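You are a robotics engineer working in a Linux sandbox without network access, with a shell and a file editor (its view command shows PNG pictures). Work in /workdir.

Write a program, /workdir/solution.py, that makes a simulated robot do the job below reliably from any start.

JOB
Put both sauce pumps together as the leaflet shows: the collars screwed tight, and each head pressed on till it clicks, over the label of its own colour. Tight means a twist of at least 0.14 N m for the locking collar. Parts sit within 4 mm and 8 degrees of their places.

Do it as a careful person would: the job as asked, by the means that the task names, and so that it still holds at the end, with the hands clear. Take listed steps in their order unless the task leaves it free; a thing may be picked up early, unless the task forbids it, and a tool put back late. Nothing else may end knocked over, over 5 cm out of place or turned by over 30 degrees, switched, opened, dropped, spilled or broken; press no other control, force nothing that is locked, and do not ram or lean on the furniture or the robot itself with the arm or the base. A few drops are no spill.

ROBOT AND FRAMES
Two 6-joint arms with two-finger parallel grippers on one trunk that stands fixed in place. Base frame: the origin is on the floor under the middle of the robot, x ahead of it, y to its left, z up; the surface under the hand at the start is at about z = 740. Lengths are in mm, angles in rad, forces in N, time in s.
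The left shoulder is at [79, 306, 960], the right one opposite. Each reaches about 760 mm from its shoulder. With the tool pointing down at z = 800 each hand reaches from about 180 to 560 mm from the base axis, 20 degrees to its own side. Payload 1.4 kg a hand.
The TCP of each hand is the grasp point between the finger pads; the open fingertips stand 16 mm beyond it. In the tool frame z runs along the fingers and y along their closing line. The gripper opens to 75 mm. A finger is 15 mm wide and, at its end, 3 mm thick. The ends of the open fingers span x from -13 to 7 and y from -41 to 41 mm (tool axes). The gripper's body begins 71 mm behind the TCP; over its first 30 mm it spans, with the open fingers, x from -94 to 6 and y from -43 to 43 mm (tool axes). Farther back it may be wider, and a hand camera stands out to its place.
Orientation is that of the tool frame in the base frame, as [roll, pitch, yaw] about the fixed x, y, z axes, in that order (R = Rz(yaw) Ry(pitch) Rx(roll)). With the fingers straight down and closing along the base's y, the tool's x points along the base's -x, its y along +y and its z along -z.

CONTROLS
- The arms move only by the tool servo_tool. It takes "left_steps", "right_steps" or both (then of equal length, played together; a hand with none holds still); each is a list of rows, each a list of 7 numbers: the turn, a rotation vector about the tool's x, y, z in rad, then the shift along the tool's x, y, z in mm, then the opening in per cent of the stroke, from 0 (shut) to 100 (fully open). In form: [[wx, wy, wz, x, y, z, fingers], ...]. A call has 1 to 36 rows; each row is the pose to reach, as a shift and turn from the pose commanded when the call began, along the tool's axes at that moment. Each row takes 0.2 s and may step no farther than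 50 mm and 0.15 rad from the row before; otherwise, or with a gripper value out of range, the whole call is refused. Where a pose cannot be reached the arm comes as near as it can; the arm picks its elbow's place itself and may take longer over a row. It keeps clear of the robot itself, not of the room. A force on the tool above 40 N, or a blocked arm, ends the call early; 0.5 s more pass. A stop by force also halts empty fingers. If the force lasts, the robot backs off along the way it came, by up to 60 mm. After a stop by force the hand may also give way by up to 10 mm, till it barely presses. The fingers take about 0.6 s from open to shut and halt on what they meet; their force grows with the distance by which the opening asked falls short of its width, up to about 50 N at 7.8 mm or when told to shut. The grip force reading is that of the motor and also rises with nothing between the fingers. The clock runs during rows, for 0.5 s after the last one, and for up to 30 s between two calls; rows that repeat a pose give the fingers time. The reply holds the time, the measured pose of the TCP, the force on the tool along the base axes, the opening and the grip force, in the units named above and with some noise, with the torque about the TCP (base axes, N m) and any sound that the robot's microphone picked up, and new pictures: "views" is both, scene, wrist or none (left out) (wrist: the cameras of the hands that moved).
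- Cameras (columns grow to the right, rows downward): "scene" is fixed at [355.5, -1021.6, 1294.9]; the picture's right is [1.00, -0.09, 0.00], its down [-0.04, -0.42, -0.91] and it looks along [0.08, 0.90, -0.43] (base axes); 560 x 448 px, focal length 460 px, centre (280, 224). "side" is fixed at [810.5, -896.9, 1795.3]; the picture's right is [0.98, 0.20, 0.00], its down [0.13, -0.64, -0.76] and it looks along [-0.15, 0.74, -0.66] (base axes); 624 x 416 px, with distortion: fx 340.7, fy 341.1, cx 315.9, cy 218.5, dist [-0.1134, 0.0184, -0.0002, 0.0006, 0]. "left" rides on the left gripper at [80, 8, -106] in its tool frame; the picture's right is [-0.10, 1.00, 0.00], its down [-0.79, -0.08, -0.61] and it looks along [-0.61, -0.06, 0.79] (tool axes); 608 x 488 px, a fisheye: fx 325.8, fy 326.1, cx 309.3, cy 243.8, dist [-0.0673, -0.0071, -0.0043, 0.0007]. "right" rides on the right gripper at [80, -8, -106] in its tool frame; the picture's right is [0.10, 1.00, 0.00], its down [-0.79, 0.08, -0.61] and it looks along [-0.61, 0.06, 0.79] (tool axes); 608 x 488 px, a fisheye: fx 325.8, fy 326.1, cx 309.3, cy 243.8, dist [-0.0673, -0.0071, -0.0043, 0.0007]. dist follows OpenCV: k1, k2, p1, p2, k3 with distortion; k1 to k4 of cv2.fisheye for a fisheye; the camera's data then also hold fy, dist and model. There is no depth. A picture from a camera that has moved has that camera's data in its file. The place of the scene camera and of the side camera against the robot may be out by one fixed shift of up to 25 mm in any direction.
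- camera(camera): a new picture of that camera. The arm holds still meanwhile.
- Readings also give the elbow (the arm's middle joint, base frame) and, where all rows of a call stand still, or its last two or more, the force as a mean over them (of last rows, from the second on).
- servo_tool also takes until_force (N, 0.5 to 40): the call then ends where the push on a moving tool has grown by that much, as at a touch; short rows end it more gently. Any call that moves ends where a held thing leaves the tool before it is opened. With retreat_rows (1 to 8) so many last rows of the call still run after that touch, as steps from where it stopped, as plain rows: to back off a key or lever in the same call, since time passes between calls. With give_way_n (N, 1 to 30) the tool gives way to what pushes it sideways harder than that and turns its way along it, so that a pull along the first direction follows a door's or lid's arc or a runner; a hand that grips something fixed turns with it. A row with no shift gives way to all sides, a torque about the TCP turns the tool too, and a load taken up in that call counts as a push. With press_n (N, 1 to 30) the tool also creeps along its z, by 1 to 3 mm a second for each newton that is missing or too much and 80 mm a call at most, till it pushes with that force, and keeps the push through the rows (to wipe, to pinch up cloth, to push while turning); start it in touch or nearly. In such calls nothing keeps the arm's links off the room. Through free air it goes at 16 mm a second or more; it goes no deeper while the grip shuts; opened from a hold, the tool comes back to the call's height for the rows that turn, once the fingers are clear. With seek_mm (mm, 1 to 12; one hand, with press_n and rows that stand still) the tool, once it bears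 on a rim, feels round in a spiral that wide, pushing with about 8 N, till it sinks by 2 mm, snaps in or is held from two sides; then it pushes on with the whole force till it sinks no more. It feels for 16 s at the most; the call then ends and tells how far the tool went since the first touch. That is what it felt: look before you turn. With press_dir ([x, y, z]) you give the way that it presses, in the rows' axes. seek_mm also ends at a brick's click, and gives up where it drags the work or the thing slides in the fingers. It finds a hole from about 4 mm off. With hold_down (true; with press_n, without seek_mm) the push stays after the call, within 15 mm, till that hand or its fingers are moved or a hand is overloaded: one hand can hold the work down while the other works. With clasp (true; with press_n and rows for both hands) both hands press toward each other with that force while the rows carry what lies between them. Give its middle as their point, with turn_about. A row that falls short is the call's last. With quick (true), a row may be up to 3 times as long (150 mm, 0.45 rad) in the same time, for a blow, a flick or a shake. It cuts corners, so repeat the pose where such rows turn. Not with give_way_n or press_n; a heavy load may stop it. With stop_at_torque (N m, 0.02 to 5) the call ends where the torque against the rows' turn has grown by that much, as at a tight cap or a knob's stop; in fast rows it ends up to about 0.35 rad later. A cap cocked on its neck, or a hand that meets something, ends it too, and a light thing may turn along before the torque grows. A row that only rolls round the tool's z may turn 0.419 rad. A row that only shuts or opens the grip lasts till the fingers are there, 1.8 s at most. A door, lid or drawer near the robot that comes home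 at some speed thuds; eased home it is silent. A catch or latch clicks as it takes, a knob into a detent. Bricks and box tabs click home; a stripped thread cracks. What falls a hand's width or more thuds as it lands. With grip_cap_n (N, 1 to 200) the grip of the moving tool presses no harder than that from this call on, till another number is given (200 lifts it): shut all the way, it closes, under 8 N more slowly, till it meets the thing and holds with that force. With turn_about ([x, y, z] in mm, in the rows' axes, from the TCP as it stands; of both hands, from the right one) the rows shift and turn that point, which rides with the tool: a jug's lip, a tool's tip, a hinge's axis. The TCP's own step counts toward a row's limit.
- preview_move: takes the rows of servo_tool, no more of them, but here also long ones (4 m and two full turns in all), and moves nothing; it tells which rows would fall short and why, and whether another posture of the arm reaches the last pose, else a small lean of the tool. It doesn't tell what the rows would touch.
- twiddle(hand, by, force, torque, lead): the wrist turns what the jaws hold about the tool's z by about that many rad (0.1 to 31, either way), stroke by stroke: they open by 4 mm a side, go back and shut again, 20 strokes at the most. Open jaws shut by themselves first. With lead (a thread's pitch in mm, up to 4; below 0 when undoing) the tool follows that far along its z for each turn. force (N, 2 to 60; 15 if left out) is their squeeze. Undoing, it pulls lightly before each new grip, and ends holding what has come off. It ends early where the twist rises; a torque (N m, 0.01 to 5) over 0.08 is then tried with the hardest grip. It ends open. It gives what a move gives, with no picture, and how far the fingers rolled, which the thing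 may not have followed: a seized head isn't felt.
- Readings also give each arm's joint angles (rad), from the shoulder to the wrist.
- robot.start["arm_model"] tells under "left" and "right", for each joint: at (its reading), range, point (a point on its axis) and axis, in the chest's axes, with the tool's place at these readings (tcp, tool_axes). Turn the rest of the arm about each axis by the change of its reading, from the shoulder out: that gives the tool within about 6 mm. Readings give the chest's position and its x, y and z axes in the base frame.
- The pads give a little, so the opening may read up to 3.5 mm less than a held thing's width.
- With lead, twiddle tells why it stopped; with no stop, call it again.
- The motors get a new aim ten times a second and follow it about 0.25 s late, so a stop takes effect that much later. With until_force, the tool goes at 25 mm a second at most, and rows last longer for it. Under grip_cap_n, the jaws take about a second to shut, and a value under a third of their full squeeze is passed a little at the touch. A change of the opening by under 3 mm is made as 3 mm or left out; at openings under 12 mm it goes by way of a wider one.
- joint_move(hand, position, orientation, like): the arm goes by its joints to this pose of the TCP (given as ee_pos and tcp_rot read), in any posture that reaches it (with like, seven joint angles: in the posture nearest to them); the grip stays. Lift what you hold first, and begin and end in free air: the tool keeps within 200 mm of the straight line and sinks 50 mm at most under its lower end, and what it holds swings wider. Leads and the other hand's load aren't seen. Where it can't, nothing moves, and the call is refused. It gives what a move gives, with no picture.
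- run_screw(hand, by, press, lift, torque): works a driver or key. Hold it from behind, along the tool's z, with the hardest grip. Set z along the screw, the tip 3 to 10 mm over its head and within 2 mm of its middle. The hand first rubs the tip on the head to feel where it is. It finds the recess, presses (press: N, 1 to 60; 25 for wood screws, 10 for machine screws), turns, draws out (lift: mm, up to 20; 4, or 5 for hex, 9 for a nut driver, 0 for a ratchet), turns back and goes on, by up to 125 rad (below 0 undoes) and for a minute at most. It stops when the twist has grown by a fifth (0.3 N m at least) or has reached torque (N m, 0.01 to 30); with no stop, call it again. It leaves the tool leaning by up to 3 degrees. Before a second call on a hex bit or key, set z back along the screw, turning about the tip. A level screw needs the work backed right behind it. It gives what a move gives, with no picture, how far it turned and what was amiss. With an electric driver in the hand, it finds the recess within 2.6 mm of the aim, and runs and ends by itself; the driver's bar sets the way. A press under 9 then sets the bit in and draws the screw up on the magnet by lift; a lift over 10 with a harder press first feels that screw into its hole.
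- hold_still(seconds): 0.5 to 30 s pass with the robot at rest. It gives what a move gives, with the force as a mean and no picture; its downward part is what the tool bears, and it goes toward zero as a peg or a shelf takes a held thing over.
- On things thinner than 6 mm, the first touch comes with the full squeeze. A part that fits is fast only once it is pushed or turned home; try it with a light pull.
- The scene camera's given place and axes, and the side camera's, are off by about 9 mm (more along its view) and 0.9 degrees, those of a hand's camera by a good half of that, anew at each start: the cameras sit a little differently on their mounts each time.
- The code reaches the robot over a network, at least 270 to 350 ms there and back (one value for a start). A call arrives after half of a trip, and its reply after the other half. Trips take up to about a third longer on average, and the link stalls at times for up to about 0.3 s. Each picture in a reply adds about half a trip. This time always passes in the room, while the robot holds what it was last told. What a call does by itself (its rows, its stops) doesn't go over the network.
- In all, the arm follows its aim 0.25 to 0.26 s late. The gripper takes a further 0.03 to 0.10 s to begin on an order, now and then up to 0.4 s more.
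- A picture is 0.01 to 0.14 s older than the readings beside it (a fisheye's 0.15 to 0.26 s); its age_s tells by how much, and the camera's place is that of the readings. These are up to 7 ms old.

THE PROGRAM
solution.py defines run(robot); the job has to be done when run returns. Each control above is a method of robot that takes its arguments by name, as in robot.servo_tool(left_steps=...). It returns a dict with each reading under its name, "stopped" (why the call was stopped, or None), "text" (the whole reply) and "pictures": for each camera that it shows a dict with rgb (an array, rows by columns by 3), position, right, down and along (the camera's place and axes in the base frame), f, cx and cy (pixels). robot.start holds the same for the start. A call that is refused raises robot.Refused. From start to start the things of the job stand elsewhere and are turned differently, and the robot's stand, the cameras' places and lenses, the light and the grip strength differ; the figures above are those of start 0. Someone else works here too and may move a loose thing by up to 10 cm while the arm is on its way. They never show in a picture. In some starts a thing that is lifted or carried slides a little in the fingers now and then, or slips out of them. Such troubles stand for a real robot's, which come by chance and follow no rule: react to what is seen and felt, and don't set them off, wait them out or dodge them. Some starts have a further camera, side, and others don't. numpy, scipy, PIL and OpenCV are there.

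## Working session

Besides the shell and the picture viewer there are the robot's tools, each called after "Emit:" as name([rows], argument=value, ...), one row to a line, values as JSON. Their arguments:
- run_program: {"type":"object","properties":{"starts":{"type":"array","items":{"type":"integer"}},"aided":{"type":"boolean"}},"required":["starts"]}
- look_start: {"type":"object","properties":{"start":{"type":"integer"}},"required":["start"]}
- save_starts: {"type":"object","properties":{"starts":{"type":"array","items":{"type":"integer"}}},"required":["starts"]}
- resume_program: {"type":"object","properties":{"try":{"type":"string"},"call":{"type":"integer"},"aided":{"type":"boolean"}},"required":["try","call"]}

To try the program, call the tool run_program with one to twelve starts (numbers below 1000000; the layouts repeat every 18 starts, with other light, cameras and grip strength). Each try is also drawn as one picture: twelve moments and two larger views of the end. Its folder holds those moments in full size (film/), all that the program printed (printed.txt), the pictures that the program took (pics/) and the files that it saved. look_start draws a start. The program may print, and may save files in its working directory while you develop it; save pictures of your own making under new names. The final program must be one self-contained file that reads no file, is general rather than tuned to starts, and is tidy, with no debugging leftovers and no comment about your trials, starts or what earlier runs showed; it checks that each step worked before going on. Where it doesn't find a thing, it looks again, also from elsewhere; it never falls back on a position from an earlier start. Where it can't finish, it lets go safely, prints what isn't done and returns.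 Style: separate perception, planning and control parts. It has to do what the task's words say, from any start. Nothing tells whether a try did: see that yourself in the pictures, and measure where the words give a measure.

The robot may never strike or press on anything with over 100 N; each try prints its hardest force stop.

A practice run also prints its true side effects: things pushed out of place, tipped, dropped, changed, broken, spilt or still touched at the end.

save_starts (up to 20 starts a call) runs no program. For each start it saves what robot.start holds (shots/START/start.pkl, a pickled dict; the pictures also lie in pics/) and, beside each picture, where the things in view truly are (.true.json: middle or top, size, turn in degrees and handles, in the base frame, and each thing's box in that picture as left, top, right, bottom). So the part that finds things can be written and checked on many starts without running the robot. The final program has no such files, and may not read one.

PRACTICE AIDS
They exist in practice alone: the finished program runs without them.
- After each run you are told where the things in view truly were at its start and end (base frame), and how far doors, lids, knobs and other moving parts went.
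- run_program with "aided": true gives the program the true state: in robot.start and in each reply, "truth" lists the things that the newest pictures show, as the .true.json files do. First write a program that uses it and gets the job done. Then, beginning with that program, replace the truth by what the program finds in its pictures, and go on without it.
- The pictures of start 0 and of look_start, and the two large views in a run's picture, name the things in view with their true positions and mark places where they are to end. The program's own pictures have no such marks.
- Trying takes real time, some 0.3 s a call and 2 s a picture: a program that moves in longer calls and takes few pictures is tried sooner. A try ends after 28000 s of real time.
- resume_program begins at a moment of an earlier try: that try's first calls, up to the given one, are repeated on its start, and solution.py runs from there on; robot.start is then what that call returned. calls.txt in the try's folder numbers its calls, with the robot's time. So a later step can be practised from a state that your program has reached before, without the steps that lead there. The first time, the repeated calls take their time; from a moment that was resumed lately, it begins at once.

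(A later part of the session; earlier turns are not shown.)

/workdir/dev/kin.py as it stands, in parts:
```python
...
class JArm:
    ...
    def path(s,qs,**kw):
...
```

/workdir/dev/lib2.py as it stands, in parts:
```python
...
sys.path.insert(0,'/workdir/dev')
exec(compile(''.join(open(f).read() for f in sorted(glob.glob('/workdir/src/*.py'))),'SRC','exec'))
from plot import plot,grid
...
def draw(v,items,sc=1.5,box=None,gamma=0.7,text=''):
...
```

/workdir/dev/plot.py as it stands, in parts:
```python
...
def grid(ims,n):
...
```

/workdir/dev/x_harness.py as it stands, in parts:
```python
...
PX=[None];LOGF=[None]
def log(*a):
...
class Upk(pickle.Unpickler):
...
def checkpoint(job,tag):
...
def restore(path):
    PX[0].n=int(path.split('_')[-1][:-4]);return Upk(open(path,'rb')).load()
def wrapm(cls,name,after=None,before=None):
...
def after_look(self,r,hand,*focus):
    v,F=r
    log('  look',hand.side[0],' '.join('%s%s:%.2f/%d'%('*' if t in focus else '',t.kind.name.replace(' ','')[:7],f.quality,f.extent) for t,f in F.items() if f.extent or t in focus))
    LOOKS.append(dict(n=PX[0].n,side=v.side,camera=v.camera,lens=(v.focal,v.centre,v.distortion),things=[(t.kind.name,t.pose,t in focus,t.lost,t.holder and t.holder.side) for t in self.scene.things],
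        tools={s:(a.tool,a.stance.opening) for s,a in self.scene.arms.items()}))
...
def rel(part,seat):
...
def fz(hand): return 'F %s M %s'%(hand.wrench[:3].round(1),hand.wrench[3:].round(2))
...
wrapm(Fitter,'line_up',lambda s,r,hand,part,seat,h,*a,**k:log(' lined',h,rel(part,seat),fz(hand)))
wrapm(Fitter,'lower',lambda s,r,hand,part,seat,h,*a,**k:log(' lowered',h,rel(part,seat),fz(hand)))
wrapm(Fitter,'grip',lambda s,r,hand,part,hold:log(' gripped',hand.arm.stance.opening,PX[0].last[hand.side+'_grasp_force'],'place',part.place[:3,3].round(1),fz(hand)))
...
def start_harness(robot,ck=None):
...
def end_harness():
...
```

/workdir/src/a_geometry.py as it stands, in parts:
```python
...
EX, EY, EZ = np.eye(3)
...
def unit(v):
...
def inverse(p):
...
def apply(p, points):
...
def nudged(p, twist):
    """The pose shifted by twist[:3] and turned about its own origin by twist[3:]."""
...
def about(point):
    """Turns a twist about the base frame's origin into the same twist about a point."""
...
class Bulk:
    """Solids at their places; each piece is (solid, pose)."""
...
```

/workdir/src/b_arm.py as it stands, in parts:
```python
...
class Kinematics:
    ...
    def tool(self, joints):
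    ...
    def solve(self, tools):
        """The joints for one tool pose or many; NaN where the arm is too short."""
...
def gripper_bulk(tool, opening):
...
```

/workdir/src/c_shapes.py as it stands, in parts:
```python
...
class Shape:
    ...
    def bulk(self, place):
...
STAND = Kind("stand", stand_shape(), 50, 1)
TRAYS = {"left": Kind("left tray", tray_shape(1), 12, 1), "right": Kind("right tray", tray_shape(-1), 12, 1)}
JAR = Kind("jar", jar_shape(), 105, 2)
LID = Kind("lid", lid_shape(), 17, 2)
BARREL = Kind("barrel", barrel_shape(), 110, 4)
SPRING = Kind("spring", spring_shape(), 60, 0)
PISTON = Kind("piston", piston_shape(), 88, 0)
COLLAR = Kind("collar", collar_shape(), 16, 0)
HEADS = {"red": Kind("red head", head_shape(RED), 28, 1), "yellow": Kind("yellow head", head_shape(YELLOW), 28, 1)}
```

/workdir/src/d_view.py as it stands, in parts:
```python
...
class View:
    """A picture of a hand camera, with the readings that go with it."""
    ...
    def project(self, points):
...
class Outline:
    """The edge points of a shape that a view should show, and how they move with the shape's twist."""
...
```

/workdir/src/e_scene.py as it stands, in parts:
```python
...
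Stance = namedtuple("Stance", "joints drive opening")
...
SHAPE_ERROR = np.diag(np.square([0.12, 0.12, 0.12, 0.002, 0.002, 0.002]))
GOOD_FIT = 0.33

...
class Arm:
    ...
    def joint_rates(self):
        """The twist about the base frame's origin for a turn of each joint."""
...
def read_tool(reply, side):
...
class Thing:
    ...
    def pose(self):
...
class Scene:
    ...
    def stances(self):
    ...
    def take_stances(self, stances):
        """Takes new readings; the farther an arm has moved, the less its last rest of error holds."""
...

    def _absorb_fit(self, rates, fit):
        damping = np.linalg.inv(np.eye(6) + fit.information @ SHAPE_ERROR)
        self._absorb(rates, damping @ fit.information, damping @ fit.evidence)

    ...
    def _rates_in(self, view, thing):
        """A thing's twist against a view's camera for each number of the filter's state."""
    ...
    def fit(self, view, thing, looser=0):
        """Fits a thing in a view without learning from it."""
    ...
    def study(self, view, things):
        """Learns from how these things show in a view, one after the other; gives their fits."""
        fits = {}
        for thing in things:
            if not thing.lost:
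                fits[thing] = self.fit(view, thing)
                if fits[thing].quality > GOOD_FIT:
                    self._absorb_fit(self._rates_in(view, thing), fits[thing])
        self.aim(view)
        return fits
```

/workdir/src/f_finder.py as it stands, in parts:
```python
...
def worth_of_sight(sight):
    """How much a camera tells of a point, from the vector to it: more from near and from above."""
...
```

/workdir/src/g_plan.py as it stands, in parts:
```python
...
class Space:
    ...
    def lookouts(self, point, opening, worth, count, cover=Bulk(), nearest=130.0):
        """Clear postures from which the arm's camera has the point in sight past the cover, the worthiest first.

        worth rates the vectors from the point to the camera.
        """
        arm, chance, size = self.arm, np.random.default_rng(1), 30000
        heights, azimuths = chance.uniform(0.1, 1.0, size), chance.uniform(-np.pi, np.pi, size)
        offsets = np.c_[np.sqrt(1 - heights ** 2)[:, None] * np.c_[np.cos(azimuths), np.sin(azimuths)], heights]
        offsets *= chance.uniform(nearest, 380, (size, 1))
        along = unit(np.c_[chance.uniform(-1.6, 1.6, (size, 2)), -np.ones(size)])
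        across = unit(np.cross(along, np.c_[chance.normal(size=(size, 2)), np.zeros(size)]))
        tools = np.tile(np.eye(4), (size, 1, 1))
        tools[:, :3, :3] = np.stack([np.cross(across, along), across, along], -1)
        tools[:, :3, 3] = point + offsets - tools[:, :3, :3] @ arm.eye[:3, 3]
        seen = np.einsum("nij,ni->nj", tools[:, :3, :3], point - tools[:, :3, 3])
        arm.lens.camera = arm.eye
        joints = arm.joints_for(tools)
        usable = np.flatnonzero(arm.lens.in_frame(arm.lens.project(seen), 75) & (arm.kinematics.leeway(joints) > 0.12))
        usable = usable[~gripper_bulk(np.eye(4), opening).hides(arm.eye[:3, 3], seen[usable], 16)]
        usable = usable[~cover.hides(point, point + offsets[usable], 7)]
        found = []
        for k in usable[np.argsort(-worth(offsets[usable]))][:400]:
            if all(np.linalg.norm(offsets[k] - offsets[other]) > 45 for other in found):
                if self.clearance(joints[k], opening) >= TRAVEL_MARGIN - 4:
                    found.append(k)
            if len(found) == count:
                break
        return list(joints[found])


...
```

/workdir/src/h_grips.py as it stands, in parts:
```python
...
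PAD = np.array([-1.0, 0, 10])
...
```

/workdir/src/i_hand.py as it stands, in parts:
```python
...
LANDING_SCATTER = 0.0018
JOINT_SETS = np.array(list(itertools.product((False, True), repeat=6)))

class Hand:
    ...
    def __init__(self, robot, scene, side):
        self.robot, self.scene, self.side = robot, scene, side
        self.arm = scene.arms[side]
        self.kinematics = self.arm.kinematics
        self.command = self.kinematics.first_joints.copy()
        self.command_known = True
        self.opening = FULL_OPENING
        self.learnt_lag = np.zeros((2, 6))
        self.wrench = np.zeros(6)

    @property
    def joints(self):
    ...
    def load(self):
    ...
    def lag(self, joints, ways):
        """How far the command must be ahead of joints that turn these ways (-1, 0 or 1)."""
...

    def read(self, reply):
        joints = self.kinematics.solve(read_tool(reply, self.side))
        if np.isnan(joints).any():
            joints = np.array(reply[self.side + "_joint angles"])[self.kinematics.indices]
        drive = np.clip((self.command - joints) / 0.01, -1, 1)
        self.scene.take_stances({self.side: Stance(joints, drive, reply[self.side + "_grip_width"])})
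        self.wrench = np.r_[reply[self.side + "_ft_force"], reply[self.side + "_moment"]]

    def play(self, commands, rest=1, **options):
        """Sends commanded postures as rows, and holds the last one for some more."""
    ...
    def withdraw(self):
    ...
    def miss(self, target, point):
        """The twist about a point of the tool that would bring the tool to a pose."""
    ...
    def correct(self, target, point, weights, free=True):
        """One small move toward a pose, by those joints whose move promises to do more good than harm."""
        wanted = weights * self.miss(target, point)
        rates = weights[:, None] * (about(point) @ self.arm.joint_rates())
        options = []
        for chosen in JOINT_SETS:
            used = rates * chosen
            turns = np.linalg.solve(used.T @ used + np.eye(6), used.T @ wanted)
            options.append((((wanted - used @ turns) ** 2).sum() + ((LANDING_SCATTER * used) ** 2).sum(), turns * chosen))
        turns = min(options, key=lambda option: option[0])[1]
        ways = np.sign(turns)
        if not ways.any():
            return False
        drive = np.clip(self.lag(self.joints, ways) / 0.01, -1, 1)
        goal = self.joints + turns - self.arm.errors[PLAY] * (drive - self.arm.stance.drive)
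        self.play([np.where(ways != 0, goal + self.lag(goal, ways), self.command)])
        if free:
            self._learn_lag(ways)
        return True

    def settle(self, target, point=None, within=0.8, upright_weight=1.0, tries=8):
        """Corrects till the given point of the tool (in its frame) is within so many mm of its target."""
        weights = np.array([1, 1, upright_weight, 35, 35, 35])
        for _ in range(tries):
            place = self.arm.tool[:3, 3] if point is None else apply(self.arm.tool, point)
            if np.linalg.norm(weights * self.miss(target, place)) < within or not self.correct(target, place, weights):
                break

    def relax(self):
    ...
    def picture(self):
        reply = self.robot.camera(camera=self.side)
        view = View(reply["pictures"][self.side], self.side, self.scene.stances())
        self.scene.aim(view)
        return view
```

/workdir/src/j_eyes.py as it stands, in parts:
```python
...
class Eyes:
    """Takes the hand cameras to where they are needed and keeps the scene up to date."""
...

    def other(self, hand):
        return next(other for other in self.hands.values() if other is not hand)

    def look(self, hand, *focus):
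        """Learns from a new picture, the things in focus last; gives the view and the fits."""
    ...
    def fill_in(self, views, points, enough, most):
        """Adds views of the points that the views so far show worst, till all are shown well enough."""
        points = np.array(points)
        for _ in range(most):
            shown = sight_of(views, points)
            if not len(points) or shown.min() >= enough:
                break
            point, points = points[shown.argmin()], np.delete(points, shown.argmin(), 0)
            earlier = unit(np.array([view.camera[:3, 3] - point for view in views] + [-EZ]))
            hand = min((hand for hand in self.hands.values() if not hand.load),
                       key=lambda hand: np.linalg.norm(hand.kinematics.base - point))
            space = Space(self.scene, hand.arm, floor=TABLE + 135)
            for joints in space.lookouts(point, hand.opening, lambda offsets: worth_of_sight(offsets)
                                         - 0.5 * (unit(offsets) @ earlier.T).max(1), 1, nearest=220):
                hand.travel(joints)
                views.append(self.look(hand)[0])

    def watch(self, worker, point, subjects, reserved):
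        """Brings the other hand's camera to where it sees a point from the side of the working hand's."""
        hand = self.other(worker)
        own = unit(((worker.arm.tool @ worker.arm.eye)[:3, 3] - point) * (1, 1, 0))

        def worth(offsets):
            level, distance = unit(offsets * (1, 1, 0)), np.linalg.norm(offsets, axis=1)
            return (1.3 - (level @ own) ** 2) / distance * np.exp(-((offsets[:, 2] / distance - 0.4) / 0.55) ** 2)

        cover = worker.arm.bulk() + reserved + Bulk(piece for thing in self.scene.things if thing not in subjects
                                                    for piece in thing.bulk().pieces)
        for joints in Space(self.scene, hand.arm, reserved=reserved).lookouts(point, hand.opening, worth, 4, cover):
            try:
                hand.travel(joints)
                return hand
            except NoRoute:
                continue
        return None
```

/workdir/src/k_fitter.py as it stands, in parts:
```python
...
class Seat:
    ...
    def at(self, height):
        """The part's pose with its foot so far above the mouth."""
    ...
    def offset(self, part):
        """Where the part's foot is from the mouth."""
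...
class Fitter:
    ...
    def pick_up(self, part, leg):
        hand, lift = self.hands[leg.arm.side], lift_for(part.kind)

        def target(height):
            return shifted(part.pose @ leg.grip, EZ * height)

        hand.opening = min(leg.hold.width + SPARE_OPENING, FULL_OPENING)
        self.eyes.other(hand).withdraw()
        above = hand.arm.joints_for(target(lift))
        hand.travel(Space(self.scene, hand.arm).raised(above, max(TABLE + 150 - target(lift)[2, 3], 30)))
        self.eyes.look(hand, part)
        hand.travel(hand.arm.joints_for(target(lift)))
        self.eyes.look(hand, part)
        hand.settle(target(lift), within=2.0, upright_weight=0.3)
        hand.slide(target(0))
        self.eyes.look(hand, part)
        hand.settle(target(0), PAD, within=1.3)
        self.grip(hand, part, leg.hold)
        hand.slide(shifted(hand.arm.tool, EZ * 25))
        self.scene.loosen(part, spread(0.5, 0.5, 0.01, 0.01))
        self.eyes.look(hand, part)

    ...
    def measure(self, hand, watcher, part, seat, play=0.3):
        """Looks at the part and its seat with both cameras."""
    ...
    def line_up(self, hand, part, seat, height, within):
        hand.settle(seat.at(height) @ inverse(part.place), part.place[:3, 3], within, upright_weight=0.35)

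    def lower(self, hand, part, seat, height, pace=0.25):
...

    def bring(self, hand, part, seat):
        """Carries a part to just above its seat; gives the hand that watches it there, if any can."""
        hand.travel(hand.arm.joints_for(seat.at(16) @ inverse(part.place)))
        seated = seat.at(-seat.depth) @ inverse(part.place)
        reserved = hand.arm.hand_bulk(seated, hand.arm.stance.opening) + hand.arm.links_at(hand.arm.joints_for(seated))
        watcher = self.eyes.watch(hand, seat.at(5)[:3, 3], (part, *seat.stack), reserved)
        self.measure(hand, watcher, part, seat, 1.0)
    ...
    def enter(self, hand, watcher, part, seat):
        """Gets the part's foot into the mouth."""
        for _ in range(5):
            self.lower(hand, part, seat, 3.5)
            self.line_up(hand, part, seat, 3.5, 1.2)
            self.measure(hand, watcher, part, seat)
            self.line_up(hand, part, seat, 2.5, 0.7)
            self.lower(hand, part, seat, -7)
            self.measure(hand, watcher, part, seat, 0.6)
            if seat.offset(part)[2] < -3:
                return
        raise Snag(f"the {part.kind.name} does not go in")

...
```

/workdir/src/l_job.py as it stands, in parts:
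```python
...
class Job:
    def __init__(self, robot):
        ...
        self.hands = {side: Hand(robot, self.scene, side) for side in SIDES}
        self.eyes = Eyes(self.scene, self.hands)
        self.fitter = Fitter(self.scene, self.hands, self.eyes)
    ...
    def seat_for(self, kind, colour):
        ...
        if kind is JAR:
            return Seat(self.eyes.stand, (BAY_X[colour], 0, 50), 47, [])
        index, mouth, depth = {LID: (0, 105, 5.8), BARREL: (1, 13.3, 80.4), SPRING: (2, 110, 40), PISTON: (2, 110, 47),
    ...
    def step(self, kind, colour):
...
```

Emit:
resume_program(try="012_start0", call=38)

```text
start 0: the program ran to its end; ended at 285 s after 127 calls; force stops 0; side effects: pumps lid mustard is still touched; picture: runs/013_start0/film.png
truly, at the start (base frame, mm): sauce pump stand middle [361.0, -27.0, 765.0], turned -18.0 degrees; sauce jar middle [498.0, 384.0, 796.0], turned -98.0 degrees; jar lid middle [350.0, 403.0, 754.0], turned -98.0 degrees; pump barrel middle [502.0, 300.0, 799.0], turned -98.0 degrees; pump spring middle [453.0, 233.0, 774.0], turned -98.0 degrees; pump piston middle [408.0, 313.0, 788.0], turned -98.0 degrees; sauce jar middle [506.0, -378.0, 796.0], turned 88.0 degrees; jar lid middle [336.0, -351.0, 754.0], turned 16.0 degrees; pump barrel middle [299.0, -495.0, 795.0], turned 175.0 degrees; pump spring middle [463.0, -240.0, 774.0], turned -90.0 degrees; pump piston middle [408.0, -313.0, 788.0], turned -90.0 degrees; locking collar middle [364.0, 250.0, 752.0], turned -8.0 degrees; yellow pump head middle [384.0, -502.0, 754.0], turned 60.0 degrees; locking collar middle [373.0, -245.0, 752.0], turned 0.0 degrees; red pump head middle [295.0, 310.0, 758.0], turned -98.0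 degrees; left sauce pump tray middle [405.0, 326.0, 749.0], turned -98.0 degrees
truly, at the end (base frame, mm): sauce pump stand middle [361.0, -27.0, 765.0], turned -18.0 degrees; sauce jar middle [313.0, -12.0, 798.0], turned 162.0 degrees; jar lid middle [314.0, -15.0, 862.0], turned 162.0 degrees; pump barrel middle [502.0, 300.0, 799.0], turned -98.0 degrees; pump spring middle [453.0, 233.0, 774.0], turned -98.0 degrees; pump piston middle [408.0, 313.0, 788.0], turned -98.0 degrees; sauce jar middle [411.0, -44.0, 798.0], turned 162.0 degrees; jar lid middle [336.0, -351.0, 754.0], turned 16.0 degrees; pump barrel middle [299.0, -495.0, 795.0], turned 175.0 degrees; pump spring middle [463.0, -240.0, 774.0], turned -90.0 degrees; pump piston middle [408.0, -313.0, 788.0], turned -90.0 degrees; locking collar middle [364.0, 250.0, 752.0], turned -8.0 degrees; yellow pump head middle [384.0, -502.0, 754.0], turned 60.0 degrees; locking collar middle [373.0, -245.0, 752.0], turned 0.0 degrees; red pump head middle [295.0, 310.0, 758.0], turned -98.0 degrees; right sauce pump tray middle [403.0, -325.0, 749.0], turned -90.0 degrees
```

```bash
cd /workdir; cat runs/013_start0/log.txt | cut -c1-200; ls runs/013_start0 runs/013_start0/pics | head -30
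```

```text
  38 PICK jar left at [500. 377. 745.] pitch 10 cost 0.8 h 80
  41   look l stand:0.89/8 lefttra:0.82/124 barrel:0.65/97 collar:0.60/19 piston:0.80/39 spring:0.83/22 *jar:0.85/127
  43   look l lefttra:0.81/126 barrel:0.67/104 collar:0.66/15 piston:0.87/47 spring:0.78/25 *jar:0.79/145
  45   look l lefttra:0.79/110 barrel:0.73/85 collar:0.77/9 piston:0.85/62 spring:0.78/29 *jar:0.66/167
  46  gripped 57.5 14.8 place [13.4 -0.  96.1] F [-0.2  0.   4. ] M [-0.14  0.05  0.03]
  48   look l lefttra:0.80/110 barrel:0.72/108 collar:0.67/15 piston:0.85/53 spring:0.74/26 *jar:0.71/146
  50   look l collar:0.73/7 spring:0.80/18 *stand:0.63/162 *jar:0.68/146
  50  measured off [-0.5  5.2 14.6] rot [0.7 0.2 0.1] sd [0.27 0.29 0.35] supp z 739.9 tilt 0.0
  51  lowered 3.5 off [-1.9  1.7 -0.2] rot [0.4 0.3 0. ] F [ 0.3  0.4 -0.2] M [ 0.   -0.04 -0.02]
  53  lined 3.5 off [-0.4 -0.4  4. ] rot [-0.2 -0.3 -0.4] F [ 1.4 -1.7 -1.4] M [0.   0.06 0.  ]
  54   look l collar:0.70/8 spring:0.91/18 *stand:0.70/168 *jar:0.67/146
  54  measured off [-0.2 -0.3  4. ] rot [-0.1 -0.2 -0.4] sd [0.24 0.25 0.3 ] supp z 739.9 tilt 0.0
  54  lined 2.5 off [-0.2 -0.3  4. ] rot [-0.1 -0.2 -0.4] F [ 1.4 -1.7 -1.4] M [0.   0.06 0.  ]
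  55  lowered -7 off [-0.  -0.7 -7.3] rot [ 0.2 -0.1  0. ] F [ 0.  -0.2  0.6] M [ 0.    0.04 -0.06]
  56   look l spring:0.87/19 *stand:0.69/175 *jar:0.66/129
  56  measured off [-0.5 -0.9 -7.7] rot [ 0.   0.2 -0.1] sd [0.25 0.27 0.29] supp z 739.9 tilt 0.0
  57  lowered -38 off [ -0.4  -1.8 -36.2] rot [-0.3 -0.1 -0.1] F [-0.9  0.   0.3] M [0.01 0.04 0.02]
  58   look l spring:0.90/20 *stand:0.71/195 *jar:0.66/122
  58  measured off [ -0.2  -1.5 -36.5] rot [-0.4 -0.1 -0. ] sd [0.25 0.26 0.25] supp z 739.9 tilt 0.0
  59  lined -39 off [ -0.1  -0.6 -37.1] rot [-0.2 -0.2 -0. ] F [0.3 0.4 1.5] M [ 0.02  0.07 -0.03]
  60  lowered -49 off [  0.1   0.3 -43.1] rot [-0.  -0.1  0.1] F [0.9 0.1 5.9] M [-0.11  0.24 -0.05]
  61   look l spring:0.88/20 *stand:0.71/202 *jar:0.67/118
  61  measured off [  0.3  -0.1 -43. ] rot [-0.3 -0.1  0.1] sd [0.29 0.27 0.25] supp z 739.9 tilt 0.0
  65   look l spring:0.83/19 *stand:0.70/190 *jar:0.78/121
  65  measured off [  1.7   0.8 -42.8] rot [-0.4 -0.5 -0.2] sd [0.42 0.36 0.32] supp z 739.9 tilt 0.0
  65 CHECKPOINT jaryellow t 138.3
  65 PICK jar right at [ 498. -388.  745.] pitch 10 cost 0.7 h 80
  68   look r righttr:0.67/119 collar:0.50/8 piston:0.71/28 spring:0.86/23 *jar:0.81/134
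  70   look r righttr:0.70/119 yellowh:0.87/6 piston:0.76/37 spring:0.92/26 *jar:0.80/149
  74   look r righttr:0.65/116 piston:0.76/48 spring:0.82/31 *jar:0.74/166
  76  gripped 57.5 14.6 place [11.1 -0.  93.6] F [-1.6 -0.6  2.7] M [ 0.02 -0.02 -0.04]
  78   look r righttr:0.64/116 yellowh:0.87/6 piston:0.77/51 spring:0.90/28 *jar:0.68/146
  80   look r jar:0.71/130 *stand:0.78/278 *jar:0.67/147
  80  measured off [-3.7 -2.7 12.8] rot [-0.2  0.8 -0.2] sd [0.25 0.26 0.33] supp z 739.9 tilt 0.0
  81  lowered 3.5 off [-2.  -1.5  0.5] rot [-0.4  0.5  0. ] F [ 0.7 -0.6  2.8] M [-0.11  0.07 -0.05]
  83  lined 3.5 off [-0.4 -0.7  2.4] rot [-0.1 -0.1 -0.1] F [ 2.1  2.1 -1.1] M [-0.01  0.04  0.02]
  84   look r jar:0.74/133 *stand:0.76/298 *jar:0.65/146
  84  measured off [-0.5 -0.3  2.3] rot [-0.   0.  -0.1] sd [0.22 0.23 0.28] supp z 739.9 tilt 0.0
  84  lined 2.5 off [-0.5 -0.3  2.3] rot [-0.   0.  -0.1] F [ 2.1  2.1 -1.1] M [-0.01  0.04  0.02]
  85  lowered -7 off [ 0.7  1.8 -5.1] rot [ 0.3 -0.3 -0.2] F [ 1.2 -1.2 -0.3] M [0.   0.05 0.04]
  86   look r jar:0.74/138 *stand:0.78/307 *jar:0.61/128
  86  measured off [ 1.1  1.4 -5.2] rot [ 0.4 -0.3 -0.2] sd [0.23 0.27 0.27] supp z 739.9 tilt 0.0
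  87  lowered -38 off [ -1.8  -0.2 -42.1] rot [-0.  0. -0.] F [-0.5 -0.7  0.2] M [ 0.05 -0.02 -0.06]
  88   look r jar:0.73/120 spring:0.95/8 *stand:0.88/367 *jar:0.55/117
  88  measured off [ -1.3   0.1 -42. ] rot [0.2 0.1 0. ] sd [0.25 0.26 0.23] supp z 739.9 tilt 0.0
  89  lined -39 off [ -0.2  -0.4 -40.5] rot [ 0.1 -0.1 -0.5] F [ 1.8  2.2 -0.3] M [0.05 0.   0.05]
  90  lowered -49 off [  1.4   0.7 -42.6] rot [ 0.2 -0.4 -0.3] F [ 0.  -1.2  5.3] M [ 0.19  0.15 -0.01]
  91   look r jar:0.72/124 spring:0.96/9 *stand:0.89/366 *jar:0.67/117
  91  measured off [  1.4   1.7 -41.9] rot [ 0.9 -0.5 -0.3] sd [0.27 0.27 0.23] supp z 739.9 tilt 0.0
  95   look r jar:0.75/133 *stand:0.81/321 *jar:0.75/125
  95  measured off [ -0.3  -0.8 -42.4] rot [ 0.5  0.5 -0. ] sd [0.39 0.38 0.3 ] supp z 739.9 tilt 0.0
  95 CHECKPOINT jarred t 190.1
  95 PICK lid left at [350. 399. 744.] pitch -0 cost 0.7 h 6
  98   look l stand:0.67/43 lefttra:0.84/195 redhead:0.91/57 barrel:0.60/31 collar:0.72/35 spring:0.95/6 *lid:0.75/134
 100   look l stand:0.92/9 lefttra:0.92/86 redhead:0.89/84 collar:0.66/43 *lid:0.83/200
 103   look l lefttra:0.95/61 redhead:0.90/94 collar:0.68/45 *lid:0.81/210
 104  gripped 57.5 24.0 place [-1.8 -0.  20.8] F [ 0.7 -0.1  4. ] M [-0.15 -0.04  0.03]
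 106   look l stand:0.84/7 lefttra:0.94/82 redhead:0.90/85 collar:0.64/44 *lid:0.79/187
 109   look r stand:0.89/195 righttr:0.55/47 jar:0.80/98 collar:0.90/15 *jar:0.74/71 *lid:0.57/119
 110   look l stand:0.75/85 jar:0.59/141 spring:0.75/17 *jar:0.38/37 *lid:0.60/188
 110  measured off [-1.5  2.3 12.9] rot [ 0.2  0.5 -0.2] sd [0.29 0.28 0.28] supp z 747.2 tilt 0.7
 111  lowered 3.5 off [-0.5  0.   3.4] rot [0.  0.5 0.2] F [-0.2 -0.6  0. ] M [0.   0.09 0.  ]
 111  lined 3.5 off [-0.5  0.   3.4] rot [0.  0.5 0.2] F [-0.2 -0.6  0. ] M [0.   0.09 0.  ]
 112   look r stand:0.82/207 righttr:0.57/46 jar:0.83/98 collar:0.90/14 *jar:0.71/59 *lid:0.54/119
 113   look l stand:0.75/84 jar:0.64/146 spring:0.75/18 *jar:0.78/19 *lid:0.55/187
 113  measured off [-0.5 -0.3  3.8] rot [0.  0.4 0. ] sd [0.27 0.26 0.25] supp z 747.1 tilt 0.6
 121  lined 2.5 off [ 0.2 -0.3  3.6] rot [ 0.1 -0.4  0.5] F [ 1.8 -3.3 -0.4] M [ 0.05 -0.02 -0.05]
 122  lowered -7 off [ 0.7 -1.3 -1. ] rot [-0.3 -0.2 -0.2] F [ 0.8 -1.2  6.8] M [-0.13  0.17  0.03]
 123   look r stand:0.77/207 righttr:0.69/46 jar:0.79/98 collar:0.33/14 *jar:0.78/45 *lid:0.56/103
 124   look l stand:0.76/85 jar:0.75/147 spring:0.80/18 *jar:0.70/20 *lid:0.54/186
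 124  measured off [-0.9 -1.5 -1.2] rot [-0.4 -0.2 -0.1] sd [0.27 0.28 0.29] supp z 747.7 tilt 0.7
 125  lowered 3.5 off [-0.5 -1.   0.1] rot [-0.2  0.3  0.1] F [-2.   2.2 -0.6] M [-0.02 -0.02  0.01]
 128  lined 3.5 off [0.3 0.5 4.8] rot [-0.1 -0.1 -0.6] F [-1.6  1.6 -1. ] M [-0.06  0.02  0.03]
 129   look r stand:0.72/205 righttr:0.68/47 jar:0.73/98 collar:0.31/14 *jar:0.72/62 *lid:0.56/119
 130   look l stand:0.76/83 jar:0.82/145 spring:0.80/18 *jar:0.68/19 *lid:0.58/187
 130  measured off [0.4 0.4 5.2] rot [-0.2 -0.1 -0.7] sd [0.28 0.26 0.26] supp z 747.5 tilt 0.7
 135  lined 2.5 off [ 0.1 -0.1  0.7] rot [-0.1  0.3 -0. ] F [-1.7  2.6  0.1] M [ 0.01 -0.02  0.01]
 136  lowered -7 off [ 0.5 -1.2 -0.4] rot [-0.1 -0.3 -0.1] F [ 0.  -1.5  7.5] M [-0.27  0.08 -0.06]
 137   look r stand:0.64/206 righttr:0.15/47 jar:0.53/98 collar:0.25/14 *jar:0.80/44 *lid:0.61/104
 138   look l stand:0.63/94 jar:0.83/147 spring:0.81/18 *jar:0.46/13 *lid:0.49/186
 138  measured off [ 0.4 -0.4 -1. ] rot [ 0.4 -0.2  0.2] sd [0.31 0.28 0.3 ] supp z 748.2 tilt 0.4
 139  lowered 3.5 off [1.2 2.  1.3] rot [ 0.3 -0.3  0.2] F [-0.6  0.3 -0.8] M [-0.01 -0.07  0.04]
 140  lined 3.5 off [ 0.1 -0.2  3.1] rot [-0.3  0.  -0.2] F [-0.1 -0.4 -2.3] M [-0.02 -0.06  0.04]
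 141   look r stand:0.65/207 righttr:0.19/47 jar:0.53/98 collar:0.32/14 *jar:0.74/60 *lid:0.56/123
 142   look l stand:0.76/85 jar:0.81/145 spring:0.77/18 *jar:0.69/20 *lid:0.58/188
 142  measured off [-0.3 -1.4  4.3] rot [-0.7  0.1 -0.3] sd [0.27 0.26 0.26] supp z 747.9 tilt 0.4
 143  lined 2.5 off [ 0.2 -0.3  1.2] rot [-0.1  0.   0. ] F [-1.3  1.7 -0.5] M [-0.06  0.   -0.04]
 144  lowered -7 off [-0.2 -0.3 -1.6] rot [-0.1 -0.3  0.2] F [ 0.4 -0.3  5.7] M [-0.27  0.04 -0.04]
 145   look r stand:0.67/196 righttr:0.20/47 jar:0.52/98 collar:0.25/14 *jar:0.80/44 *lid:0.53/102
 146   look l stand:0.73/84 jar:0.83/147 spring:0.84/18 *jar:0.54/6 *lid:0.59/186
 146  measured off [ 0.3  0.4 -2.4] rot [-0.9  0.1  0.2] sd [0.29 0.42 0.36] supp z 748.4 tilt 0.1
 147  lowered 3.5 off [1.9 0.9 4. ] rot [-0.4 -0.2  0.3] F [-1.7  3.4 -1.1] M [-0.03  0.01  0.  ]
 149  lined 3.5 off [-0.5 -0.1  4.4] rot [-0.1  0.1 -0.2] F [-1.4  2.8 -0.5] M [-0.01  0.02  0.  ]
 150   look r stand:0.65/196 righttr:0.19/47 jar:0.46/98 collar:0.24/14 *jar:0.74/60 *lid:0.50/123
 151   look l stand:0.76/85 jar:0.84/141 spring:0.79/17 *jar:0.44/26 *lid:0.58/187
 151  measured off [-1.2  0.4  4.8] rot [-0.4 -0.  -0.5] sd [0.29 0.26 0.28] supp z 747.9 tilt 0.1
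 153  lined 2.5 off [ 0.1 -0.1  1.4] rot [-0.2 -0.5  0.2] F [-1.5  3.  -0.2] M [ 0.02  0.05 -0.03]
 154  lowered -7 off [ 0.5 -1.  -0.8] rot [-0.3 -0.7  0. ] F [ 0.4 -0.7  4.9] M [ 0.15 -0.12  0.06]
 155   look r stand:0.66/195 righttr:0.18/47 jar:0.40/95 collar:0.29/14 *jar:0.81/45 *lid:0.52/102
 156   look l stand:0.78/91 jar:0.84/142 spring:0.83/18 *jar:0.13/12 *lid:0.57/186
 156  measured off [-0.  -0.8 -0.9] rot [-0.1 -0.5  0. ] sd [0.42 0.49 0.39] supp z 748.1 tilt 0.2
 157  lowered 3.5 off [-0.3 -0.6 -0.1] rot [ 0.2  0.2 -0.1] F [-2.6  2.5 -1. ] M [-0.04 -0.11  0.03]
 158  lined 3.5 off [-0.3  0.2  4. ] rot [ 0.2 -0.1 -0.1] F [ 0.7 -0.6 -2.3] M [-0.07 -0.02  0.04]
 159   look r stand:0.65/194 righttr:0.16/47 jar:0.39/98 collar:0.34/14 *jar:0.74/60 *lid:0.51/122
 160   look l stand:0.77/81 jar:0.84/139 spring:0.83/17 *jar:0.00/0 *lid:0.57/188
 160  measured off [-0.6  1.   4.1] rot [ 0.1 -0.1 -0.3] sd [0.41 0.49 0.4 ] supp z 748.0 tilt 0.2
 162  lined 2.5 off [0.1 0.2 2.2] rot [-0.2 -0.1  0.1] F [-2.   1.4 -1.7] M [ 0.   -0.09  0.02]
 163  lowered -7 off [-0.3  1.  -0.9] rot [-0.   0.   0.1] F [-0.3 -1.   7.7] M [ 0.01 -0.16  0.06]
 164   look r stand:0.65/194 righttr:0.17/47 jar:0.45/98 collar:0.23/14 *jar:0.80/45 *lid:0.53/101
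 165   look l stand:0.69/90 jar:0.83/142 spring:0.83/18 *jar:0.07/12 *lid:0.56/185
 165  measured off [-1.  -0.4 -0.8] rot [0.1 0.4 0.2] sd [0.47 0.57 0.47] supp z 748.2 tilt 0.1
 165 Traceback (most recent call last):
  File "solution.py", line 2014, in run
    job.step(kind,c);checkpoint(job,kind.name+c)
    ~~~~~~~~^^^^^^^^
  File "solution.py", line 1943, in step
    self.fitter.install(part, self.seat_for(kind, colour))
    ~~~~~~~~~~~~~~~~~~~^^^^^^^^^^^^^^^^^^^^^^^^^^^^^^^^^^^
  File "solution.py", line 1897, in install
    self.enter(hand, watcher, part, seat)
    ~~~~~~~~~~^^^^^^^^^^^^^^^^^^^^^^^^^^^
  File "solution.py", line 1882, in enter
    raise Snag(f"the {part.kind.name} does not go in")
<run_path>.Snag: the lid does not go in

runs/013_start0:
calls.txt
ck_65.pkl
ck_95.pkl
film
film.png
log.txt
looks.pkl
pics
printed.txt
solution.py

runs/013_start0/pics:
051_left.json
051_left.png
055_left.json
055_left.png
058_left.json
058_left.png
060_left.json
060_left.png
064_left.json
064_left.png
067_left.json
067_left.png
071_left.json
071_left.png
074_left.json
074_left.png
076_left.json
```

```bash
cd /workdir && cat > dev/vw.py <<'EOF'
# usage: vw.py run n1,n2,.. [half-size] [scale] [overlay 0/1] [cols]
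exec(open('/workdir/dev/lib2.py').read())
ALLK={k.name:k for k in (STAND,*TRAYS.values(),JAR,LID,BARREL,SPRING,PISTON,COLLAR,*HEADS.values())}
def load_looks(run):
    d=glob.glob(f'/workdir/runs/{run}*')[0];L=pickle.load(open(d+'/looks.pkl','rb'))
    pics=sorted(glob.glob(d+'/pics/*.png'),key=lambda f:int(os.path.basename(f).split('_')[0]))
    if 'k' in L[0]:
        for l in L: l['file']=pics[l['k']]
    else:
        for l,p in zip(L,pics[-len(L):]): l['file']=p
    return {l['n']:l for l in L}
def view_of(l):
    f,c,dist=l['lens']
    v=View(dict(rgb=cv2.imread(l['file'])[:,:,::-1],f=f[0],fy=f[1],cx=c[0],cy=c[1],dist=dist,position=l['camera'][:3,3],right=l['camera'][:3,0],down=l['camera'][:3,1],along=l['camera'][:3,2]),l['side'],None)
    return v
def cover_of(l,but):
    return Bulk([pc for i,(n,p,fo,lost,h) in enumerate(l['things']) if i!=but and not lost for pc in ALLK[n].shape.bulk(p).pieces]+[pc for t,o in l['tools'].values() for pc in gripper_bulk(t,o).pieces])
def show(l,half=90,sc=2.5,overlay=1):
    v=view_of(l);fo=[(n,p) for n,p,f,_,h in l['things'] if f]
    held=[(n,p) for n,p,f,_,h in l['things'] if h]
    items=[Outline(v,ALLK[n].shape,p,cover_of(l,i)).pixels for i,(n,p,f,lost,h) in enumerate(l['things']) if not lost] if overlay else []
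    box=None
    if half and fo:
        n,p=(held or fo)[-1];u=v.project(apply(p,EZ*(8 if held else ALLK[n].height*.6)));u=np.clip(u,(half,half*.8),(608-half,488-half*.8)).astype(int)
        box=(u[0]-half,u[1]-int(half*.8),u[0]+half,u[1]+int(half*.8))
    return draw(v,items,sc,box,0.7,'%d %s'%(l['n'],l['side']))
if __name__=='__main__':
    a=sys.argv;L=load_looks(a[1]);half=int(a[3]) if len(a)>3 else 90;sc=float(a[4]) if len(a)>4 else 2.5
    ov=[int(c) for c in a[5]] if len(a)>5 else [1]
    cv2.imwrite('/workdir/v/a.jpg',grid([show(L[int(n)],half,sc,o) for n in a[2].split(',') for o in ov],int(a[6]) if len(a)>6 else 2),[1,88])
EOF
python dev/vw.py 013 112,113,164,165 0 1.1
```

```text
(no output)
```

View /workdir/v/a.jpg

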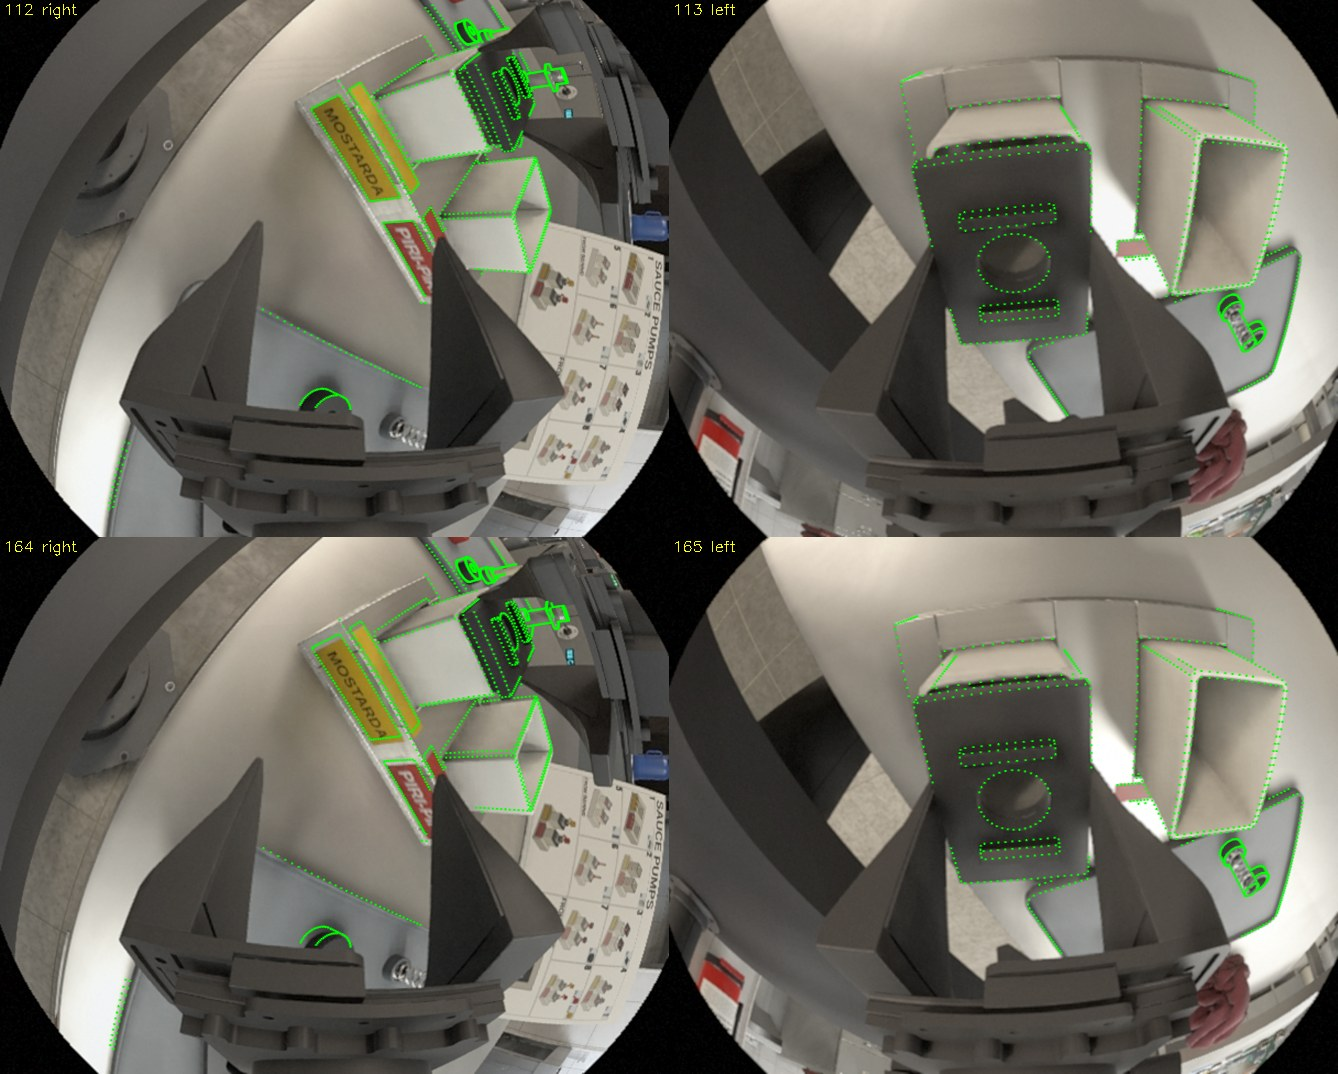

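```bash
cd /workdir && python - <<'EOF'
def sub(p,*pairs):
    p='/workdir/src/'+p;s=open(p).read()
    for a,b in pairs:
        assert a in s,(p,a)
        s=s.replace(a,b)
    open(p,'w').write(s)
sub('i_hand.py',
('''        self.wrench = np.zeros(6)
''','''        self.wrench = np.zeros(6)
        self.partner = None
'''),
('''    def read(self, reply):
        joints = self.kinematics.solve(read_tool(reply, self.side))
        if np.isnan(joints).any():
            joints = np.array(reply[self.side + "_joint angles"])[self.kinematics.indices]
        drive = np.clip((self.command - joints) / 0.01, -1, 1)
        self.scene.take_stances({self.side: Stance(joints, drive, reply[self.side + "_grip_width"])})
        self.wrench = np.r_[reply[self.side + "_ft_force"], reply[self.side + "_moment"]]
''','''    def _take_reading(self, tool, opening):
        joints = self.kinematics.solve(tool)
        if not np.isnan(joints).any():
            self.scene.take_stances({self.side: Stance(joints, np.clip((self.command - joints) / 0.01, -1, 1), opening)})

    def read(self, reply):
        """Takes the readings of both arms, for an arm at rest creeps on."""
        for hand in (self, self.partner):
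            hand._take_reading(read_tool(reply, hand.side), reply[hand.side + "_grip_width"])
            hand.wrench = np.r_[reply[hand.side + "_ft_force"], reply[hand.side + "_moment"]]
'''),
('''        view = View(reply["pictures"][self.side], self.side, self.scene.stances())
''','''        view = View(reply["pictures"][self.side], self.side, None)
        self._take_reading(view.camera @ inverse(self.arm.mount), self.arm.stance.opening)
        view.stances = self.scene.stances()
'''),
('''        wanted = weights * self.miss(target, point)
        rates = weights[:, None] * (about(point) @ self.arm.joint_rates())
''','''        wanted = weights @ self.miss(target, point)
        rates = weights @ about(point) @ self.arm.joint_rates()
'''),
('''    def settle(self, target, point=None, within=0.8, upright_weight=1.0, tries=8):
        """Corrects till the given point of the tool (in its frame) is within so many mm of its target."""
        weights = np.array([1, 1, upright_weight, 35, 35, 35])
        for _ in range(tries):
            place = self.arm.tool[:3, 3] if point is None else apply(self.arm.tool, point)
            if np.linalg.norm(weights * self.miss(target, place)) < within or not self.correct(target, place, weights):
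                break
''','''    def settle(self, target, point, within, weights=EVEN_WEIGHTS, tries=6):
        """Corrects till the weighted miss at a point of the tool (in its frame) is within so many mm."""
        for _ in range(tries):
            place = apply(self.arm.tool, point)
            if np.linalg.norm(weights @ self.miss(target, place)) < within or not self.correct(target, place, weights):
                break

    def arc(self, point):
        """The twist about a point for each mm that the shoulder alone lifts it."""
        twist = about(point) @ self.arm.joint_rates()[:, SHOULDER]
        return twist / twist[2]

    def dip(self, point, depth):
        """Lowers a point by the shoulder alone: the other joints stay stuck, so the way is known exactly."""
        ways = np.eye(6)[SHOULDER] * np.sign(depth)
        goal = self.joints + ways * abs(depth / (about(point) @ self.arm.joint_rates())[2, SHOULDER])
        start = np.where(ways != 0, self.joints + self.lag(self.joints, ways), self.command)
        self.play(np.linspace(start, np.where(ways != 0, goal + self.lag(goal, ways), self.command), 4))
'''),
('''JOINT_SETS =''','''SHOULDER = 1
EVEN_WEIGHTS = np.diag([1, 1, 1, 35, 35, 35])
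JOINT_SETS ='''))
sub('e_scene.py',
('''    def _absorb_fit(self, rates, fit):
        damping = np.linalg.inv(np.eye(6) + fit.information @ SHAPE_ERROR)
''','''    def _absorb_fit(self, rates, fit, sight=np.zeros(3)):
        """Learns from a fit, allowing that the shape is not exact and that its size tells its distance only so well."""
        depth = np.r_[SCALE_ERROR * sight, 0, 0, 0]
        damping = np.linalg.inv(np.eye(6) + fit.information @ (SHAPE_ERROR + np.outer(depth, depth)))
'''),
('''                    self._absorb_fit(self._rates_in(view, thing), fits[thing])''','''                    self._absorb_fit(self._rates_in(view, thing), fits[thing], thing.pose[:3, 3] - view.camera[:3, 3])'''),
('''GOOD_FIT = 0.33''','''SCALE_ERROR = 0.005
GOOD_FIT = 0.33'''))
sub('g_plan.py',
('''        found = []
        for k in usable[np.argsort(-worth(offsets[usable]))][:400]:''','''        centred = unit(seen[usable] - arm.eye[:3, 3]) @ arm.eye[:3, 2]
        found = []
        for k in usable[np.argsort(-worth(offsets[usable]) * centred)][:400]:'''),
("np.random.default_rng(1), 30000","np.random.default_rng(1), 120000"))
sub('j_eyes.py',
('''    def other(self, hand):
        return next(other for other in self.hands.values() if other is not hand)

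''',''),("self.other(worker)","worker.partner"),
('''lambda offsets: worth_of_sight(offsets)
                                         - 0.5 * (unit(offsets) @ earlier.T).max(1), 1, nearest=220):''','''lambda offsets: worth_of_sight(1.3 * offsets)
                                         * (1.3 - (unit(offsets) @ earlier.T).max(1)), 1, nearest=200):'''))
sub('l_job.py',
('''        self.eyes = Eyes(''','''        self.hands["left"].partner, self.hands["right"].partner = self.hands["right"], self.hands["left"]
        self.eyes = Eyes('''),("0, 50), 47, [])","0, 50), 43.5, [])"))
sub('k_fitter.py',
("self.eyes.other(hand).withdraw()","hand.partner.withdraw()"),
("hand.settle(target(lift), within=2.0, upright_weight=0.3)","hand.settle(target(lift), PAD, 2.0, np.diag([1, 1, 0.3, 35, 35, 35]))"),
("PAD, within=1.3)","PAD, 1.3)"),
("(part, *seat.stack), reserved)","(part, seat.support, *seat.stack), reserved)"),
('''        hand.settle(seat.at(height) @ inverse(part.place), part.place[:3, 3], within, upright_weight=0.35)
''','''        hand.settle(seat.at(height) @ inverse(part.place), part.place[:3, 3], within, np.diag([1, 1, 0.35, 35, 35, 35]))

    def take_aim(self, hand, part, seat, height, within):
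        """Puts the part on the shoulder's arc through the mouth, about so high over it."""
        arc = hand.arc(part.pose[:3, 3])
        weights = np.diag([1, 1, 0.2, 14, 14, 14 * part.kind.folds and 80 / part.kind.folds]) @ (np.eye(6) - np.outer(arc * (1, 1, 0, 1, 1, 1), np.eye(6)[2]))
        hand.settle(nudged(seat.at(0), arc * height) @ inverse(part.place), part.place[:3, 3], within, weights, 10)
'''),
('''        for _ in range(5):
            self.lower(hand, part, seat, 3.5)
            self.line_up(hand, part, seat, 3.5, 1.2)
            self.measure(hand, watcher, part, seat)
            self.line_up(hand, part, seat, 2.5, 0.7)
            self.lower(hand, part, seat, -7)
            self.measure(hand, watcher, part, seat, 0.6)
            if seat.offset(part)[2] < -3:
                return
''','''        self.lower(hand, part, seat, 7)
        for _ in range(5):
            self.take_aim(hand, part, seat, 4, 1.0)
            self.measure(hand, watcher, part, seat)
            self.take_aim(hand, part, seat, 3.5, 0.45)
            self.dip(hand, part, seat, seat.offset(part)[2] + 5.5)
            self.measure(hand, watcher, part, seat, 0.6)
            if seat.offset(part)[2] < -3:
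                return
            self.dip(hand, part, seat, -4)
'''),
('''    def bring(''','''    def dip(self, hand, part, seat, depth):
        hand.dip(part.pose[:3, 3], depth)

    def bring('''))
p='/workdir/dev/x_harness.py';s=open(p).read()
s=s.replace("wrapm(Fitter,'lower'","""wrapm(Fitter,'take_aim',lambda s,r,hand,part,seat,h,*a,**k:log(' aimed',rel(part,seat),'at mouth',(seat.offset(part)-hand.arc(part.pose[:3,3])[:3]*seat.offset(part)[2])[:2]))
wrapm(Fitter,'dip',lambda s,r,hand,part,seat,h,*a,**k:log(' dipped',h,rel(part,seat),'at mouth',(seat.offset(part)-hand.arc(part.pose[:3,3])[:3]*seat.offset(part)[2])[:2],fz(hand)))
wrapm(Fitter,'lower'""")
s=s.replace("""    PX[0].n=int(path.split('_')[-1][:-4]);return Upk(open(path,'rb')).load()""","""    PX[0].n=int(path.split('_')[-1][:-4]);job=Upk(open(path,'rb')).load()
    job.hands["left"].partner, job.hands["right"].partner = job.hands["right"], job.hands["left"]
    return job""")
s=s.replace("for t,f in F.items() if f.extent or t in focus))","for t,f in F.items() if t in focus or f.extent>25 and f.quality<.5))")
open(p,'w').write(s)
EOF
cat > dev/x_a.py <<'EOF'
def run(robot):
    job=start_harness(robot,'/workdir/runs/013_start0/ck_95.pkl')
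    try:
        for kind in (LID,BARREL,SPRING,PISTON):
            for c in ('yellow','red'):
                job.step(kind,c);checkpoint(job,kind.name+c)
    except Exception:
        log(traceback.format_exc())
    end_harness()
EOF
dev/build.sh dev/x_harness.py dev/x_a.py; head -3 runs/013_start0/calls.txt; tail -2 runs/013_start0/calls.txt
```

```text
2052 solution.py
1 2.1 s servo_tool
2 5.0 s servo_tool
3 7.0 s servo_tool
164 283.9 s camera
165 284.4 s camera
```

Emit:
resume_program(try="013_start0", call=95)

```text
start 0: the program ran to its end; ended at 349 s after 87 calls; force stops 0; side effects: pumps barrel mustard is still touched; picture: runs/014_start0/film.png
truly, at the start (base frame, mm): sauce pump stand middle [361.0, -27.0, 765.0], turned -18.0 degrees; sauce jar middle [498.0, 384.0, 796.0], turned -98.0 degrees; jar lid middle [350.0, 403.0, 754.0], turned -98.0 degrees; pump barrel middle [502.0, 300.0, 799.0], turned -98.0 degrees; pump spring middle [453.0, 233.0, 774.0], turned -98.0 degrees; pump piston middle [408.0, 313.0, 788.0], turned -98.0 degrees; sauce jar middle [506.0, -378.0, 796.0], turned 88.0 degrees; jar lid middle [336.0, -351.0, 754.0], turned 16.0 degrees; pump barrel middle [299.0, -495.0, 795.0], turned 175.0 degrees; pump spring middle [463.0, -240.0, 774.0], turned -90.0 degrees; pump piston middle [408.0, -313.0, 788.0], turned -90.0 degrees; locking collar middle [364.0, 250.0, 752.0], turned -8.0 degrees; yellow pump head middle [384.0, -502.0, 754.0], turned 60.0 degrees; locking collar middle [373.0, -245.0, 752.0], turned 0.0 degrees; red pump head middle [295.0, 310.0, 758.0], turned -98.0 degrees; left sauce pump tray middle [405.0, 326.0, 749.0], turned -98.0 degrees
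truly, at the end (base frame, mm): sauce pump stand middle [361.0, -27.0, 765.0], turned -18.0 degrees; sauce jar middle [312.0, -11.0, 798.0], turned 162.0 degrees; jar lid middle [310.0, -9.0, 859.0], turned 162.0 degrees; pump barrel middle [504.0, 299.0, 799.0], turned -127.0 degrees; pump spring middle [453.0, 233.0, 774.0], turned -98.0 degrees; pump piston middle [408.0, 313.0, 788.0], turned -98.0 degrees; sauce jar middle [411.0, -44.0, 798.0], turned 162.0 degrees; jar lid middle [411.0, -44.0, 859.0], turned 161.0 degrees; pump barrel middle [299.0, -495.0, 795.0], turned 175.0 degrees; pump spring middle [463.0, -240.0, 774.0], turned -90.0 degrees; pump piston middle [408.0, -313.0, 788.0], turned -90.0 degrees; locking collar middle [364.0, 250.0, 752.0], turned -8.0 degrees; yellow pump head middle [384.0, -502.0, 754.0], turned 60.0 degrees; locking collar middle [373.0, -245.0, 752.0], turned 0.0 degrees; red pump head middle [295.0, 310.0, 758.0], turned -98.0 degrees; left sauce pump tray middle [405.0, 325.0, 749.0], turned -98.0 degrees
```

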